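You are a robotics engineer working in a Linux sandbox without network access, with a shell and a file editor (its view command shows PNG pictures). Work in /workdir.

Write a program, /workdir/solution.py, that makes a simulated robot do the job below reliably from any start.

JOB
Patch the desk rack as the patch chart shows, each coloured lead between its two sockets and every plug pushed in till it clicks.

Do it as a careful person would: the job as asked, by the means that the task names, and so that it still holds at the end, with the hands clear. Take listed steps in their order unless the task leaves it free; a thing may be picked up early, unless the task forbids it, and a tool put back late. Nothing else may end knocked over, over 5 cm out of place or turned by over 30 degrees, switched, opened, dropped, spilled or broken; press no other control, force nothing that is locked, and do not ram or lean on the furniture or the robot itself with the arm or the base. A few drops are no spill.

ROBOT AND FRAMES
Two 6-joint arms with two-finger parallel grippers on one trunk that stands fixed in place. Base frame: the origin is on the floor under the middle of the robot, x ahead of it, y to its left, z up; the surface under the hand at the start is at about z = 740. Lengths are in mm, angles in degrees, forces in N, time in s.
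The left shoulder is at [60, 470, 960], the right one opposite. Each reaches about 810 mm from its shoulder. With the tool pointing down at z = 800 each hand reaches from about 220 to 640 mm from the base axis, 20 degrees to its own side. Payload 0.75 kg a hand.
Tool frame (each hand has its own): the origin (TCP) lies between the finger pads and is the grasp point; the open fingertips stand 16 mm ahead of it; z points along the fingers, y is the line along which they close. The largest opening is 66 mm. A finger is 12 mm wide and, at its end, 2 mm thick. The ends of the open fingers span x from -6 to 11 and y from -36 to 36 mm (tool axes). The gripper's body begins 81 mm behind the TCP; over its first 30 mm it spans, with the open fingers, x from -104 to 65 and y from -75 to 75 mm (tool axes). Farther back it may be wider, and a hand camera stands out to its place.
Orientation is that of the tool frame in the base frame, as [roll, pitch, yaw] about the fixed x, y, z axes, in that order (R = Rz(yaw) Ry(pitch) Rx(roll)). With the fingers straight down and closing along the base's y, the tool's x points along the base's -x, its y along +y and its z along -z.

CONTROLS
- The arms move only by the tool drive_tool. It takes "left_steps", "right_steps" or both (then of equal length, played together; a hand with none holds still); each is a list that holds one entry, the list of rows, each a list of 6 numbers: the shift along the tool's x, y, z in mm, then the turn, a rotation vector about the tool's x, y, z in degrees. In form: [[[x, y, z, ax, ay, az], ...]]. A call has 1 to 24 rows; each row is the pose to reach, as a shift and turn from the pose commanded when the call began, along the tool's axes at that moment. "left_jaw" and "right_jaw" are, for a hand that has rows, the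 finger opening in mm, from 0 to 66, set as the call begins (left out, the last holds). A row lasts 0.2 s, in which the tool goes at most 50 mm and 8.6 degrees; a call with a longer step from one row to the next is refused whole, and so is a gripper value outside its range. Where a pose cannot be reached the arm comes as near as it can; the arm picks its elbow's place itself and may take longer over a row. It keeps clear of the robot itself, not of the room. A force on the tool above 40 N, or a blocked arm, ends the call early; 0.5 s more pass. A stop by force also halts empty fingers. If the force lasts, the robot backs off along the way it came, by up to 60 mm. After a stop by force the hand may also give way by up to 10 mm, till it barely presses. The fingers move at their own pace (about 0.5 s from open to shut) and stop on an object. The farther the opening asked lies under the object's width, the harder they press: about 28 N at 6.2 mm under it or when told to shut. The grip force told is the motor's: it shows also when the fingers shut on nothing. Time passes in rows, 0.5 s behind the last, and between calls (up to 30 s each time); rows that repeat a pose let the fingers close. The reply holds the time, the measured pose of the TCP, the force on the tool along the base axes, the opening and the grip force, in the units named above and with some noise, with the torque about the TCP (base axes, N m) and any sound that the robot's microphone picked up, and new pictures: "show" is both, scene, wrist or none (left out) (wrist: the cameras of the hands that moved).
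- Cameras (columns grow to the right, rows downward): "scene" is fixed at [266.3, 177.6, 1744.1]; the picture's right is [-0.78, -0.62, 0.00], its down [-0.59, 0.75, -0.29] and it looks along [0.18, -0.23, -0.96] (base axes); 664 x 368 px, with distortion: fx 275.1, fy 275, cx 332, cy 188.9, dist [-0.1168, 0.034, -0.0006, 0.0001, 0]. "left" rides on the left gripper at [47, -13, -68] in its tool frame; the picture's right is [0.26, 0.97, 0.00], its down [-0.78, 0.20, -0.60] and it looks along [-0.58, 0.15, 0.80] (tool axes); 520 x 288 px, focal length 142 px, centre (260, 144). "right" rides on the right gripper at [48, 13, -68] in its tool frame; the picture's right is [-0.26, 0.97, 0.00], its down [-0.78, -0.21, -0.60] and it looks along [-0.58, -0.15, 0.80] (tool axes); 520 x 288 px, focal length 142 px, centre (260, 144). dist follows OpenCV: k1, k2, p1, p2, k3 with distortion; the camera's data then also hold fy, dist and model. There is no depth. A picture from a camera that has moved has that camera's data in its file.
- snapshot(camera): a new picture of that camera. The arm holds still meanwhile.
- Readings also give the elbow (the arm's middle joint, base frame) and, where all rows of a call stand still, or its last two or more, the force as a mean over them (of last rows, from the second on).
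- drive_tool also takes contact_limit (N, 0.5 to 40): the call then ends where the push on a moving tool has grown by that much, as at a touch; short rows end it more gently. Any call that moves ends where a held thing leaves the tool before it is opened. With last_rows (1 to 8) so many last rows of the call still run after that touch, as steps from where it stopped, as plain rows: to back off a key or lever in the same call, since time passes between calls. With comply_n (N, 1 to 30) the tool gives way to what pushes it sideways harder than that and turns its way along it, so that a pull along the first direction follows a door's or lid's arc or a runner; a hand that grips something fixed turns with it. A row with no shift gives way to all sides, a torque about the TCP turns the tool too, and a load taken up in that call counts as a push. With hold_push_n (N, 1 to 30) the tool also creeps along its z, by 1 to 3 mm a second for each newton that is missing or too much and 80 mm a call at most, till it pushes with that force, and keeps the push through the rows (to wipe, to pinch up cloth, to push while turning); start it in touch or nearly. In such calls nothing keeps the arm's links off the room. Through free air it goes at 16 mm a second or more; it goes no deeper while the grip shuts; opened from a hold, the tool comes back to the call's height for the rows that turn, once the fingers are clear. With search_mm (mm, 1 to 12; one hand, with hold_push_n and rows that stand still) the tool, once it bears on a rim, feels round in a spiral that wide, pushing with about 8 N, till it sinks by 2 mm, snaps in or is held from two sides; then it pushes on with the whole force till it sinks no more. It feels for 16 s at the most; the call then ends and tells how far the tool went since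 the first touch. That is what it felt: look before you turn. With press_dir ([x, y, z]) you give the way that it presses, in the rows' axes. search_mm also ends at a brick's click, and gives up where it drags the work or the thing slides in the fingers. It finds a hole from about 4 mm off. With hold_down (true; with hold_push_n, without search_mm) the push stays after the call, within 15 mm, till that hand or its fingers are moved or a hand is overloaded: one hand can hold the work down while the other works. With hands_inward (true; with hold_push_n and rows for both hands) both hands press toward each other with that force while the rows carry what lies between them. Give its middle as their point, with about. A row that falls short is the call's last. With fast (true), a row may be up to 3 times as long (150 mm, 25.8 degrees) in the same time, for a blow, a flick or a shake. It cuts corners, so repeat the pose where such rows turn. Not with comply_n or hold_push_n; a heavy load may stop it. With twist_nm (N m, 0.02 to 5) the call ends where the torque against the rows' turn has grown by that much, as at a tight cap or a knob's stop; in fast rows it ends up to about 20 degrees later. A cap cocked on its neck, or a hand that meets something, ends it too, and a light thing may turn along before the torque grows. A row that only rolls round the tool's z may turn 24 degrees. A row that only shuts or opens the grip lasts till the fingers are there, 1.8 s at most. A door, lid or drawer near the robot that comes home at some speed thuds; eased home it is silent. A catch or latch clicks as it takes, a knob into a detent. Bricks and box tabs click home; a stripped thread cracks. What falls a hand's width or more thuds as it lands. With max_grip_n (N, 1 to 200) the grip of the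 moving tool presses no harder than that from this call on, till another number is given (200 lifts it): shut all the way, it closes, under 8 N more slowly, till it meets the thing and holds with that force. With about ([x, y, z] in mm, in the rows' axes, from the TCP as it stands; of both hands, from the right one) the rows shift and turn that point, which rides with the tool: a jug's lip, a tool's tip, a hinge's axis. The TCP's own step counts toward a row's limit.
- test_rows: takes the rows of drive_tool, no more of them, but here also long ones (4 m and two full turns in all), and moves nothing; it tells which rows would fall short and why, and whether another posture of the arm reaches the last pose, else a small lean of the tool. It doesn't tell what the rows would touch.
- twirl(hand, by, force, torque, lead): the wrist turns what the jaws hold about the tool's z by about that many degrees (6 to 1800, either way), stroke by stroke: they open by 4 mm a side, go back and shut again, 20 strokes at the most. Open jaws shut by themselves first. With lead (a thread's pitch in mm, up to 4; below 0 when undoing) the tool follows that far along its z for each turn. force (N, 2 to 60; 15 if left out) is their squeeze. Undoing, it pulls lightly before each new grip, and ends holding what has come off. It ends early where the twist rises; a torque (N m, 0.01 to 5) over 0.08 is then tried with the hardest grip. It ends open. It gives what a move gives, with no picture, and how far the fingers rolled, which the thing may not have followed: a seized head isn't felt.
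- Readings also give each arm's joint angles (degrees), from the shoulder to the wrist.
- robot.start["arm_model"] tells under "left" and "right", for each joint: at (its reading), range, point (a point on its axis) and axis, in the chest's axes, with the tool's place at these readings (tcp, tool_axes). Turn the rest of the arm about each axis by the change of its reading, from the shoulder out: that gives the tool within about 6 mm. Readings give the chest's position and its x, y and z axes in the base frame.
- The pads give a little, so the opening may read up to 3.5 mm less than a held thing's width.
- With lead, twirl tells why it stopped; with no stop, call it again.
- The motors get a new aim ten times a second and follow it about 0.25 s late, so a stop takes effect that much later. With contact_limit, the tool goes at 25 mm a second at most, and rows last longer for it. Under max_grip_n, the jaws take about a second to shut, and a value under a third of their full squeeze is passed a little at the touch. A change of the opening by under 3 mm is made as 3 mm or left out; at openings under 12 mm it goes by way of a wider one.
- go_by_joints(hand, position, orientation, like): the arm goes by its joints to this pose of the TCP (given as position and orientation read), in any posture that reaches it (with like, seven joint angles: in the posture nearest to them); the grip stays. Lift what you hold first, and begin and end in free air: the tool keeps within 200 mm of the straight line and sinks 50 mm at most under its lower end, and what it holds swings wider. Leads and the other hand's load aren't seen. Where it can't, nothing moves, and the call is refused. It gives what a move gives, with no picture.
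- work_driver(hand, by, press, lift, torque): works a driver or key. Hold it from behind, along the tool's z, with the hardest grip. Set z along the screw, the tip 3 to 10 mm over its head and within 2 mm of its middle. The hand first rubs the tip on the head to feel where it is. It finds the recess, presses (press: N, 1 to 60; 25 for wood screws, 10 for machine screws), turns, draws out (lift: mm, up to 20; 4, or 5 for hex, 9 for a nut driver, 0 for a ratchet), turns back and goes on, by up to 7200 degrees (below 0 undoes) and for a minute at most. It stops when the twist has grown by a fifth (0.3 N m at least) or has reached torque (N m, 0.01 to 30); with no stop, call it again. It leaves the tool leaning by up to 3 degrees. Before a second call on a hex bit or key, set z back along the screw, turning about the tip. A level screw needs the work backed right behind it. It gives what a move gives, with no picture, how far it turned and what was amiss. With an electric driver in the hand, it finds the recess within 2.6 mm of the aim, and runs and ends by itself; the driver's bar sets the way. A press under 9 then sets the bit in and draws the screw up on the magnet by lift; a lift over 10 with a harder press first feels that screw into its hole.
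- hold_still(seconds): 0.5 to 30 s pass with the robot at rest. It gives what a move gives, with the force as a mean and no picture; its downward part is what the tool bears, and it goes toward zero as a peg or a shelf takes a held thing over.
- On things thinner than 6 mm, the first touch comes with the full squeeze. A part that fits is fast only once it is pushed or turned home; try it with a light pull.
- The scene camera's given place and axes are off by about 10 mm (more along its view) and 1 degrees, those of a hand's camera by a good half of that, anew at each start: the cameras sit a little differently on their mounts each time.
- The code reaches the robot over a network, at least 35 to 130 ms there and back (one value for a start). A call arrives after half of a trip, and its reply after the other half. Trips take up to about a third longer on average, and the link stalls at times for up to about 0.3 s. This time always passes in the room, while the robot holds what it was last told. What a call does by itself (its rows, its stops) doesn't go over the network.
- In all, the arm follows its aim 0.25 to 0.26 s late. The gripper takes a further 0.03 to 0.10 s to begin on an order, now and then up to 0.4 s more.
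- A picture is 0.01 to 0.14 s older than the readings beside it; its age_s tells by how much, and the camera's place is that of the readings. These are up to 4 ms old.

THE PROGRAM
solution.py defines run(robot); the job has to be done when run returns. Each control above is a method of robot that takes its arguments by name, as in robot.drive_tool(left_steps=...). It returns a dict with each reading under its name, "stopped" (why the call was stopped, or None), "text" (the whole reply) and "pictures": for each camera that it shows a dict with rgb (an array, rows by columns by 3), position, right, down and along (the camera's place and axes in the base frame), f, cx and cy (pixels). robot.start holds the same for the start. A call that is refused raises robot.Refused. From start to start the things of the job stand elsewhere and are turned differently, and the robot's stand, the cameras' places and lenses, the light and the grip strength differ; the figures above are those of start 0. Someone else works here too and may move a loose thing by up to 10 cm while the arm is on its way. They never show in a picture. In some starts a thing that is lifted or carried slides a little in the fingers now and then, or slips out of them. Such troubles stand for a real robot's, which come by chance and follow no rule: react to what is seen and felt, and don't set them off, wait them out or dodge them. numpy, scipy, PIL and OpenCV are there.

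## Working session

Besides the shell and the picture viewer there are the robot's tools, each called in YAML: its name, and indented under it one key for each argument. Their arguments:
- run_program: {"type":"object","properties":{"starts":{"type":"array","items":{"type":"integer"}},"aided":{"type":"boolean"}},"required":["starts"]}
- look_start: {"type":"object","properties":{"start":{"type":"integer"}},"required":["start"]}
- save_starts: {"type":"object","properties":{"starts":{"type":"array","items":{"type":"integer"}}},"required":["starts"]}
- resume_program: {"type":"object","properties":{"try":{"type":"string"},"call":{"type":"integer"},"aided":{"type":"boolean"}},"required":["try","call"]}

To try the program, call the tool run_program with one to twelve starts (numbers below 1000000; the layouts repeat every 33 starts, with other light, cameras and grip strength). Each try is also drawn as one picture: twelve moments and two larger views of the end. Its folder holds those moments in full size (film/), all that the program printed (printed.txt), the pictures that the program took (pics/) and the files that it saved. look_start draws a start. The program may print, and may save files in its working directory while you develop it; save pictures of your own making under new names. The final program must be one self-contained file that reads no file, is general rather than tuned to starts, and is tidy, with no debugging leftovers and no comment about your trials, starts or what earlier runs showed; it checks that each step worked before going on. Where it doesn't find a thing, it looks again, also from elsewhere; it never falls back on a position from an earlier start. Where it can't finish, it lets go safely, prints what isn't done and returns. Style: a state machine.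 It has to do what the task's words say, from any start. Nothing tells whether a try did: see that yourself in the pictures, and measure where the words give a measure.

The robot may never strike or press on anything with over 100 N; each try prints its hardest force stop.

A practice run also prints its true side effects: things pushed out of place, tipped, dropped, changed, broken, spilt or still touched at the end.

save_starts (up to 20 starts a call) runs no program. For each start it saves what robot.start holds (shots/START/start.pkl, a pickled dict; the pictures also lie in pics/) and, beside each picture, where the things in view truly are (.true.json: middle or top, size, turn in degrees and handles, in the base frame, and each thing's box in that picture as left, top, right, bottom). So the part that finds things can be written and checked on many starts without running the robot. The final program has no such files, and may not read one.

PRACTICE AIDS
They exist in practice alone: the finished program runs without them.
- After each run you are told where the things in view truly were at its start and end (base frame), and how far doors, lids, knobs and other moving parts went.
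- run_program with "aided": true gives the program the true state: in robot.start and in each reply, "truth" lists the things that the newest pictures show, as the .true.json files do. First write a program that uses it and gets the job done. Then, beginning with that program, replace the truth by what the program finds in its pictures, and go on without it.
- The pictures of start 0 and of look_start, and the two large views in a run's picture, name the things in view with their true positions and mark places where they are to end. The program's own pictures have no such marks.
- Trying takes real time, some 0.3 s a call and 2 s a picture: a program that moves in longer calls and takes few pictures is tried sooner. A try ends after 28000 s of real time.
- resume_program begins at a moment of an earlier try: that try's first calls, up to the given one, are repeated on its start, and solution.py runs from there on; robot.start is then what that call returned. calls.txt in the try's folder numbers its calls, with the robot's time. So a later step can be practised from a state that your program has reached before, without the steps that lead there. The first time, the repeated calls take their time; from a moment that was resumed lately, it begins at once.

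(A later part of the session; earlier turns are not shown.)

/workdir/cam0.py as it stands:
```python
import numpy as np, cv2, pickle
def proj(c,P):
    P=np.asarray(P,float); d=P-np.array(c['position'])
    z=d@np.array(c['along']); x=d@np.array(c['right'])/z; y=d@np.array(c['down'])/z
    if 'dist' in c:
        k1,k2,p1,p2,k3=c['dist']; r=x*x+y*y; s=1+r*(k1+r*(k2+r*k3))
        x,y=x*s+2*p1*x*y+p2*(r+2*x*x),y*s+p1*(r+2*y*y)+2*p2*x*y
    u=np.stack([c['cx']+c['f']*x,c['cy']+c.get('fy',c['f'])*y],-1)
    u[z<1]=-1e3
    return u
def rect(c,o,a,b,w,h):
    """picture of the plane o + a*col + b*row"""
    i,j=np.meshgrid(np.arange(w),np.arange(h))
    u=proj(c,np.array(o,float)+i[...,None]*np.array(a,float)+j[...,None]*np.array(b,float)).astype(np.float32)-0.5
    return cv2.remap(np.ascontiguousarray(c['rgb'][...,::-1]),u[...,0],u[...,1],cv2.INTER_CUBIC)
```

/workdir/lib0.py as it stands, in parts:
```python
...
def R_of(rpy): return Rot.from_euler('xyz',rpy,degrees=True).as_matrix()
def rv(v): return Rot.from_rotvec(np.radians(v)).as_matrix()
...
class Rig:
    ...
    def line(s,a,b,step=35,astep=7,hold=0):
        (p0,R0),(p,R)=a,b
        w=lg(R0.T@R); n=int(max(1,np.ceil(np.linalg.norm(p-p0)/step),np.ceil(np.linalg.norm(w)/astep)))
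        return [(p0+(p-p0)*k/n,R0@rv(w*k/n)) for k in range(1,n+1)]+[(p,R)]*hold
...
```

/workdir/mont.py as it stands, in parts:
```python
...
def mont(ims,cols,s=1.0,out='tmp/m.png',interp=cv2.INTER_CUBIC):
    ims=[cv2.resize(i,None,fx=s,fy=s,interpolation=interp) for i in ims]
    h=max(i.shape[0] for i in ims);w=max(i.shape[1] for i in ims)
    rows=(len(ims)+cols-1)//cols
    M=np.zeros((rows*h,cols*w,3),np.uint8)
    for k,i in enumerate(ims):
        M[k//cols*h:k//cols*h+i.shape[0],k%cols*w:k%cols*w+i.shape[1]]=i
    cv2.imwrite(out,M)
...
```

View /workdir/tmp/a.png

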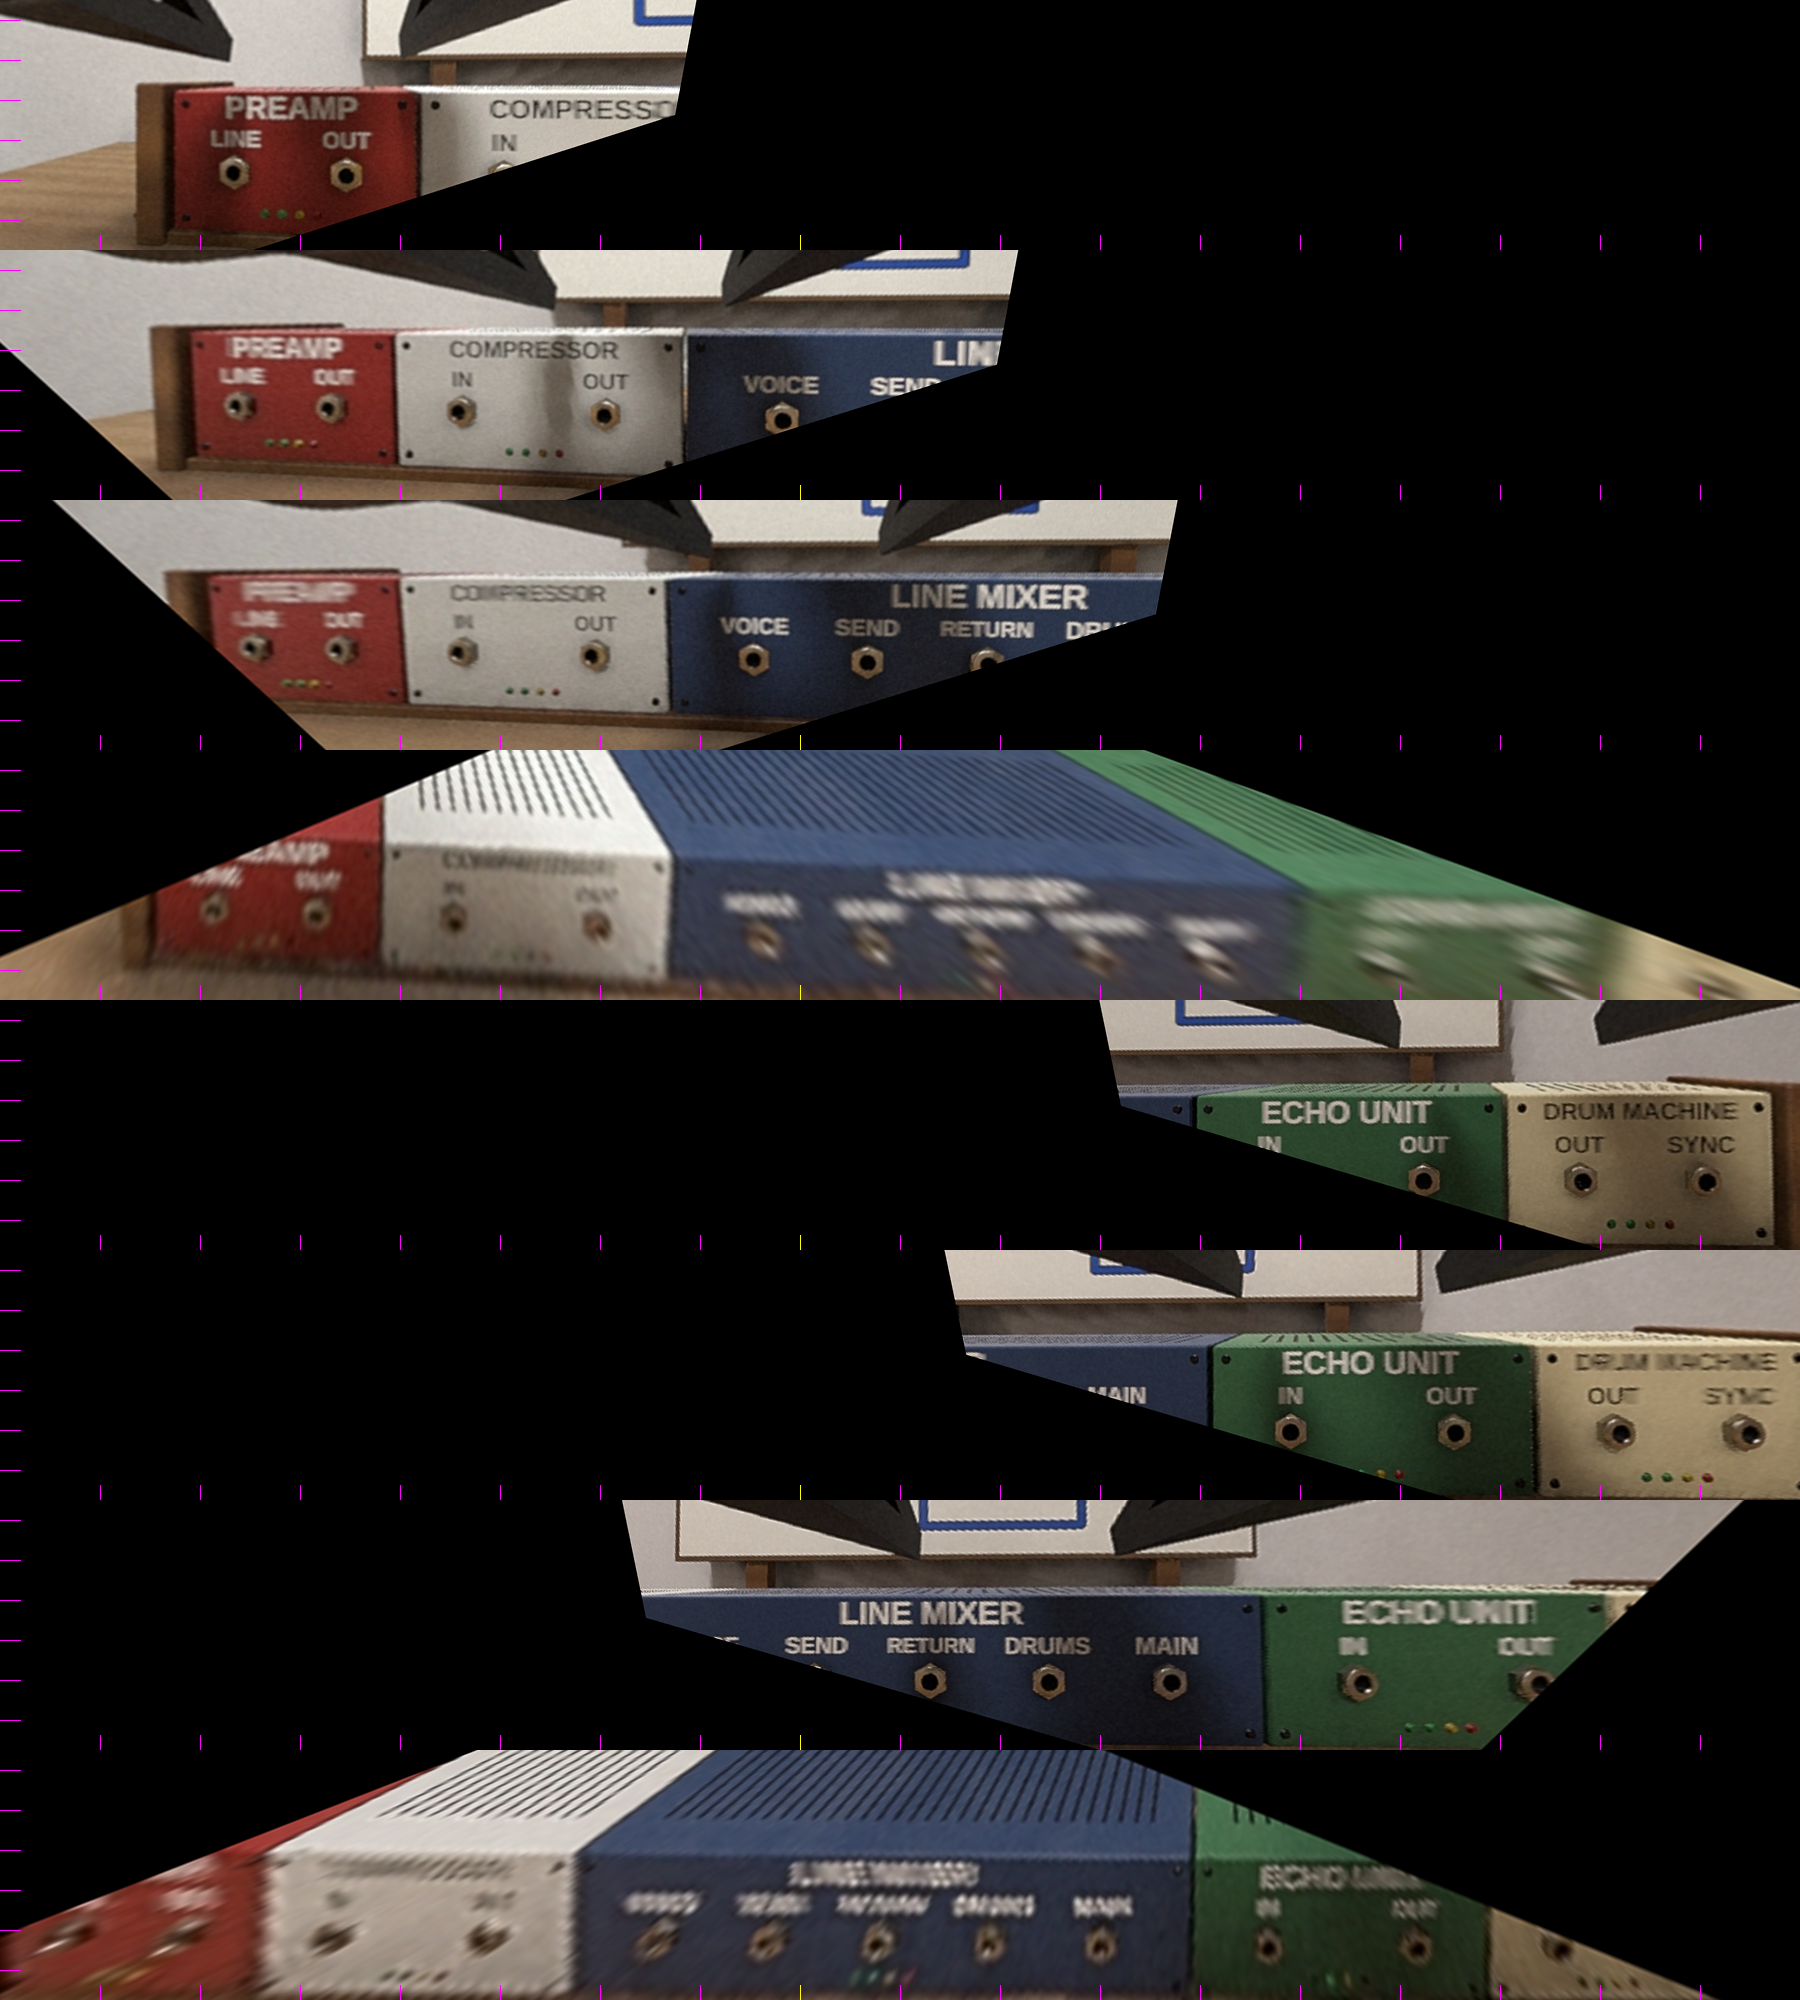

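```bash
cd /workdir; cat > ba0.py <<'E'
from cam0 import *; from lib0 import rv,lg; from mont import mont
from scipy.optimize import least_squares
np.set_printoptions(suppress=True,precision=2,linewidth=160)
L=pickle.load(open('runs/005_start0/log.pkl','rb'))
obs={7:'0TL 185 105;0TR 402 105;0BL 186 218;1TL 435 105;s0 233 173;s1 346 175',
9:'0TL 200 345;0TR 380 346;0BL 206 447;0BR 382 453;1TL 405 346;1TR 668 348;1BL 408 454;1BR 669 464;2TL 700 347;s0 238 406;s1 329 409;s2 458 411;s3 604 414;s4 783 420',
10:'0TR 393 590;0BR 393 693;1TL 411 590;1TR 653 591;1BL 418 694;1BR 655 702;2TL 681 591;2BL 685 703;s0 253 650;s1 338 650;s2 459 653;s3 593 656;s4 753 660;s5 867 663;s6 989 665',
15:'1TL 396 855;1TR 658 866;1BL 393 953;1BR 655 968;s0 213 912;s1 316 915;s2 453 920;s3 597 928;s4 764 940;s5 873 947;s6 983 952;s7 1098 957',
55:'2TR 1177 1109;3TL 1208 1109;3TR 1489 1108;4TL 1521 1108;4TR 1758 1107;4BR 1761 1232;s10 1423 1181;s11 1582 1181;s12 1707 1182',
56:'2TR 1194 1359;3TL 1226 1359;3TR 1518 1358;3BR 1520 1483;4TL 1552 1358;4BL 1555 1483;s9 1290 1432;s10 1455 1433;s11 1620 1433;s12 1748 1434',
58:'2TR 1247 1609;2BR 1250 1734;3TL 1282 1609;3BL 1285 1733;3TR 1594 1609;s6 929 1682;s7 1049 1682;s8 1171 1682;s9 1361 1684;s10 1535 1685',
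63:'1TL 281 1866;1TR 562 1866;1BR 558 1980;2TL 590 1867;2TR 1178 1870;2BR 1177 1983;s2 332 1938;s3 488 1940;s4 655 1941;s5 767 1942;s6 877 1944;s7 989 1945;s8 1100 1946;s9 1267 1948;s10 1417 1949'}
cams=[];O=[]
for r,(i,s) in enumerate(obs.items()):
    c=[p for k,p in L[i]['rep']['pictures'].items() if k!='scene'][0]; cams.append(c)
    for t in s.split(';'):
        n,a,b=t.split(); O.append((r,n,proj(c,[[568,400-int(a)/2,850-(int(b)-250*r)/2]])[0]))
def pt(n,m):
    b1,b2,b3,ins,zt,zb,s4,s3,s2,s1,s0,nx=m
    B=[b3,b2,b1,-b1,-b2,-b3]; S=[s0,s1,s2,s3,108,s4,0]; S=S+[-v for v in S[5::-1]]
    if n[0]=='s': return [nx,S[int(n[1:])],0]
    k=int(n[0]); return [0,B[k]-ins if n[2]=='L' else B[k+1]+ins,zt if n[1]=='T' else zb]
def moved(c,d):
    R=rv(d[3:]); e=dict(c); e['position']=c['position']+d[:3]-[568,-50,775]
    for k in('right','down','along'): e[k]=R@c[k]
    return e
def res(x):
    C=[moved(c,x[12+6*i:18+6*i]) for i,c in enumerate(cams)]
    return np.concatenate([proj(C[r],[pt(n,x[:12])])[0]-u for r,n,u in O])
x=least_squares(res,np.r_[145,285,395,7,33,-22,54,180,252,324,378,-2,np.zeros(48)],loss='soft_l1',f_scale=.5)
print(x.x[:12],np.std(x.fun)); print(x.x[12:].reshape(-1,6))
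ims=[]
for i in (3,7):
    c=moved(cams[i],x.x[12+6*i:18+6*i]); im=rect(c,[100,450,40],[0,-.5,0],[-.5,0,0],1800,260)
    for y in range(-400,450,50): cv2.line(im,(int((450-y)*2),245),(int((450-y)*2),260),(255,0,255) if y else (0,255,255))
    for z in range(0,100,20): cv2.line(im,(0,int((100-z)*2)),(20,int((100-z)*2)),(255,0,255))
    ims.append(im)
for i in (1,5):
    c=moved(cams[i],x.x[12+6*i:18+6*i]); im=rect(c,[0,450,60],[0,-.5,0],[0,0,-.5],1800,260)
    for y in range(-400,450,50): cv2.line(im,(int((450-y)*2),245),(int((450-y)*2),260),(255,0,255) if y else (0,255,255))
    for z in range(-60,60,20): cv2.line(im,(0,int((60-z)*2)),(20,int((60-z)*2)),(255,0,255))
    ims.append(im)
mont(ims,1,1,'tmp/a.png')
E
python3 ba0.py
```

```text
[152.2  301.25 422.43   7.48  32.35 -23.58  54.21 189.71 263.3  334.9  389.15  -2.6 ] 0.304233905045018
[[ 7.07 49.47  9.09  0.44  0.02  4.  ]
 [ 8.1  34.97  7.8   0.19  1.32  4.22]
 [ 7.15 28.42  6.61  0.09  1.78  3.78]
 [ 3.32 43.51 26.13 -1.08  2.49  1.2 ]
 [ 8.54 -4.31  7.99  0.47 -0.84  1.59]
 [ 8.77  2.48  7.62  0.34 -1.12  1.28]
 [ 9.09 13.75  8.84  0.23 -0.78  1.21]
 [ 0.88 -1.78 17.43 -0.88  0.03 -0.24]]
```

View /workdir/tmp/a.png

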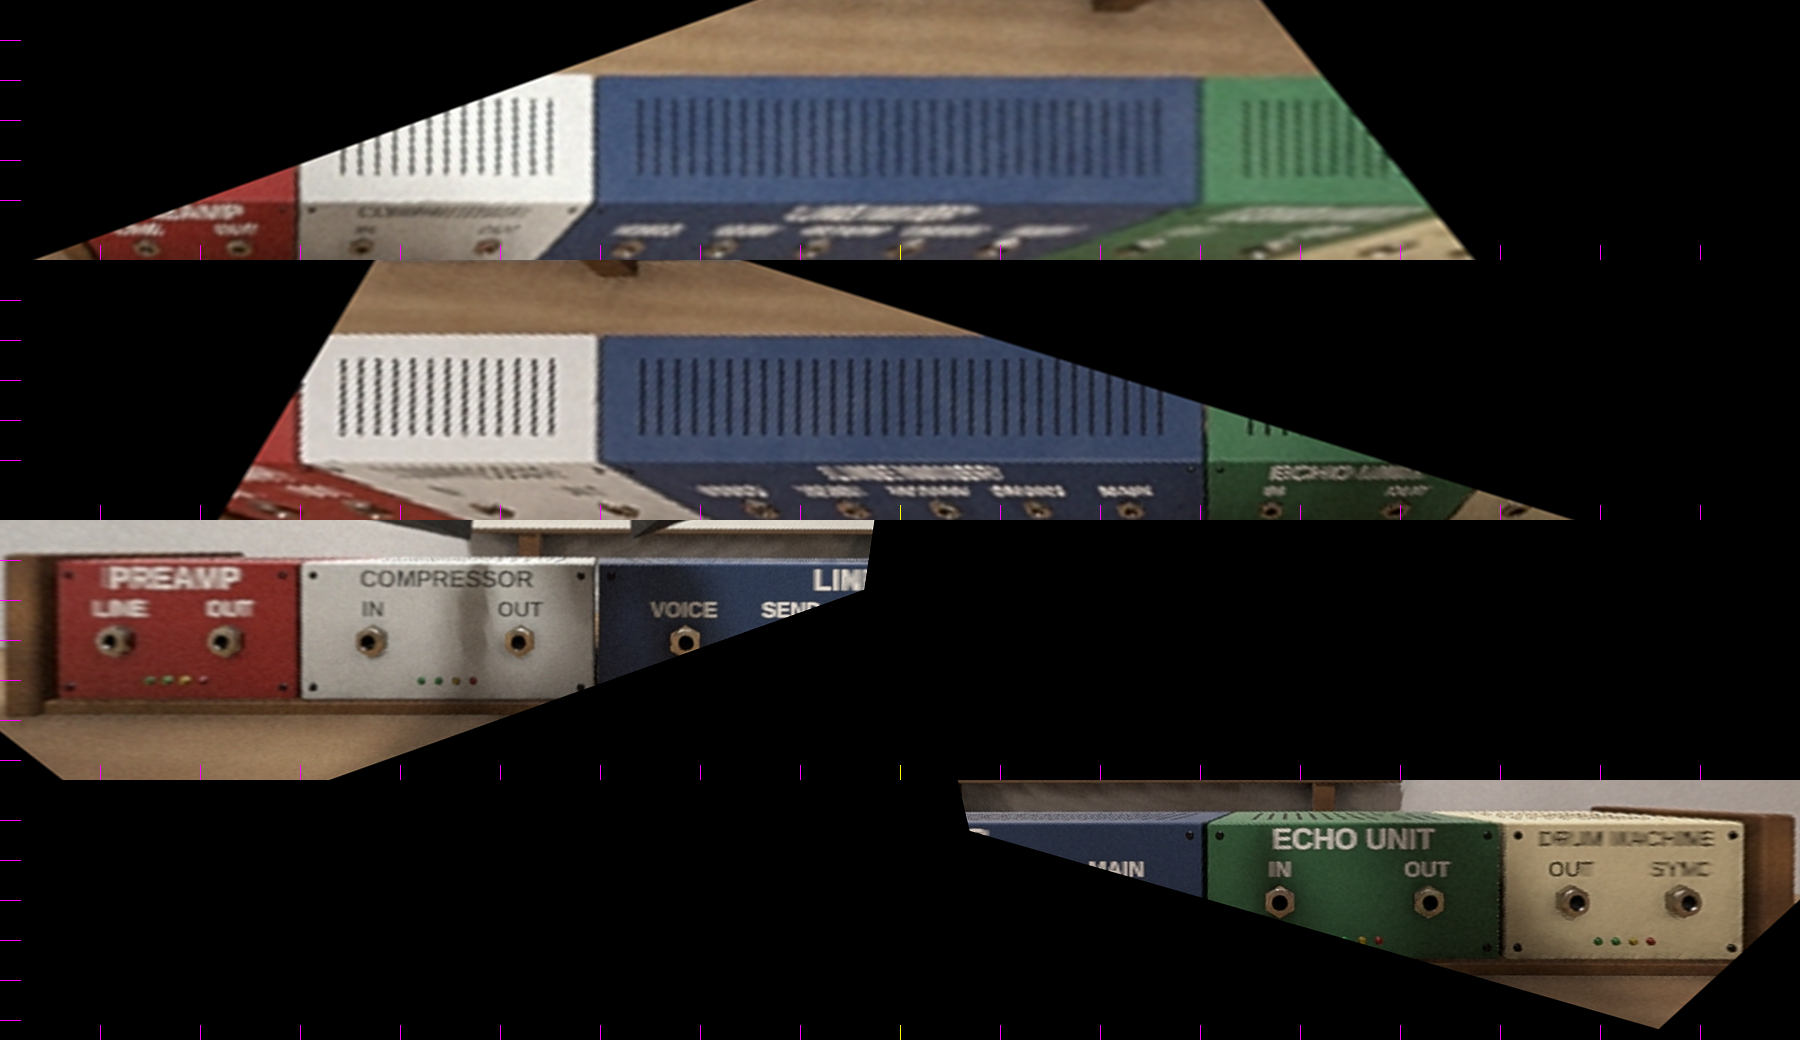

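```bash
cd /workdir; cat > col0.py <<'E'
from cam0 import *; from mont import mont
import json
np.set_printoptions(suppress=True,precision=2,linewidth=160)
ims=[]
for s in range(33):
    d=pickle.load(open(f'shots/{s}/start.pkl','rb'))
    row=[]
    for k in ('scene','left','right'):
        c=d['pictures'][k]
        x,y=np.meshgrid(np.linspace(320,460,30),np.linspace(-300,250,60))
        u=proj(c,np.stack([x,y,x*0+740],-1)).reshape(-1,2).astype(int)
        h,w=c['rgb'].shape[:2]; ok=(u[:,0]>=0)&(u[:,0]<w)&(u[:,1]>=0)&(u[:,1]<h)
        v=c['rgb'][u[ok,1],u[ok,0]].astype(float); v=v[v[:,0]>v[:,2]*1.2]; v=v[v[:,0]>60]
        row.append(np.median(v,0))
    from lib0 import R_of
    c=d['pictures']['left']; R=R_of(d['left_orientation'])
    if s<12: print(s,*row,R.T@(c['position']-d['left_position']),R.T@c['along'])
    if s<12:
        for k in('left','right'): ims.append(d['pictures'][k]['rgb'][70:170,150:370,::-1])
mont(ims,6,1.4,'tmp/a.png')
E
python3 col0.py
```

```text
0 [167. 135. 105.] [155. 127.  97.] [154. 122.  93.] [ 47.29 -12.98 -67.45] [-0.58  0.15  0.8 ]
1 [147. 123.  97.] [205. 171. 135.] [205. 172. 136.] [ 47.86 -13.03 -67.15] [-0.58  0.15  0.8 ]
2 [157. 127.  98.] [180. 146. 114.] [215. 178. 140.] [ 47.75 -12.68 -67.1 ] [-0.58  0.15  0.8 ]
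3 [146. 122.  95.] [190. 157. 119.] [195. 168. 130.] [ 47.57 -12.38 -67.33] [-0.58  0.15  0.8 ]
4 [144. 115.  89.] [173. 150. 119.] [180. 152. 119.] [ 47.47 -12.09 -67.4 ] [-0.58  0.15  0.8 ]
5 [143. 119.  92.] [194. 155. 116.] [204. 163. 123.] [ 46.87 -12.51 -67.39] [-0.58  0.15  0.8 ]
6 [157. 120.  93.] [200. 163. 129.] [182. 152. 119.] [ 47.75 -12.38 -67.21] [-0.58  0.15  0.8 ]
7 [128.  97.  74.] [189. 151. 116.] [160. 124.  93.] [ 47.69 -13.05 -67.26] [-0.57  0.15  0.8 ]
8 [138. 107.  82.] [179. 141. 106.] [198. 156. 118.] [ 47.56 -12.9  -67.2 ] [-0.58  0.15  0.8 ]
9 [123. 107.  86.] [157. 129. 100.] [158. 137. 107.] [ 47.69 -12.81 -67.2 ] [-0.58  0.15  0.8 ]
10 [171. 145. 113.] [203. 169. 130.] [198.  174.5 142. ] [ 47.63 -12.8  -67.17] [-0.58  0.15  0.8 ]
11 [170. 143. 111.] [194. 167. 135.] [201. 167. 128.] [ 47.44 -12.65 -67.05] [-0.58  0.15  0.8 ]
```

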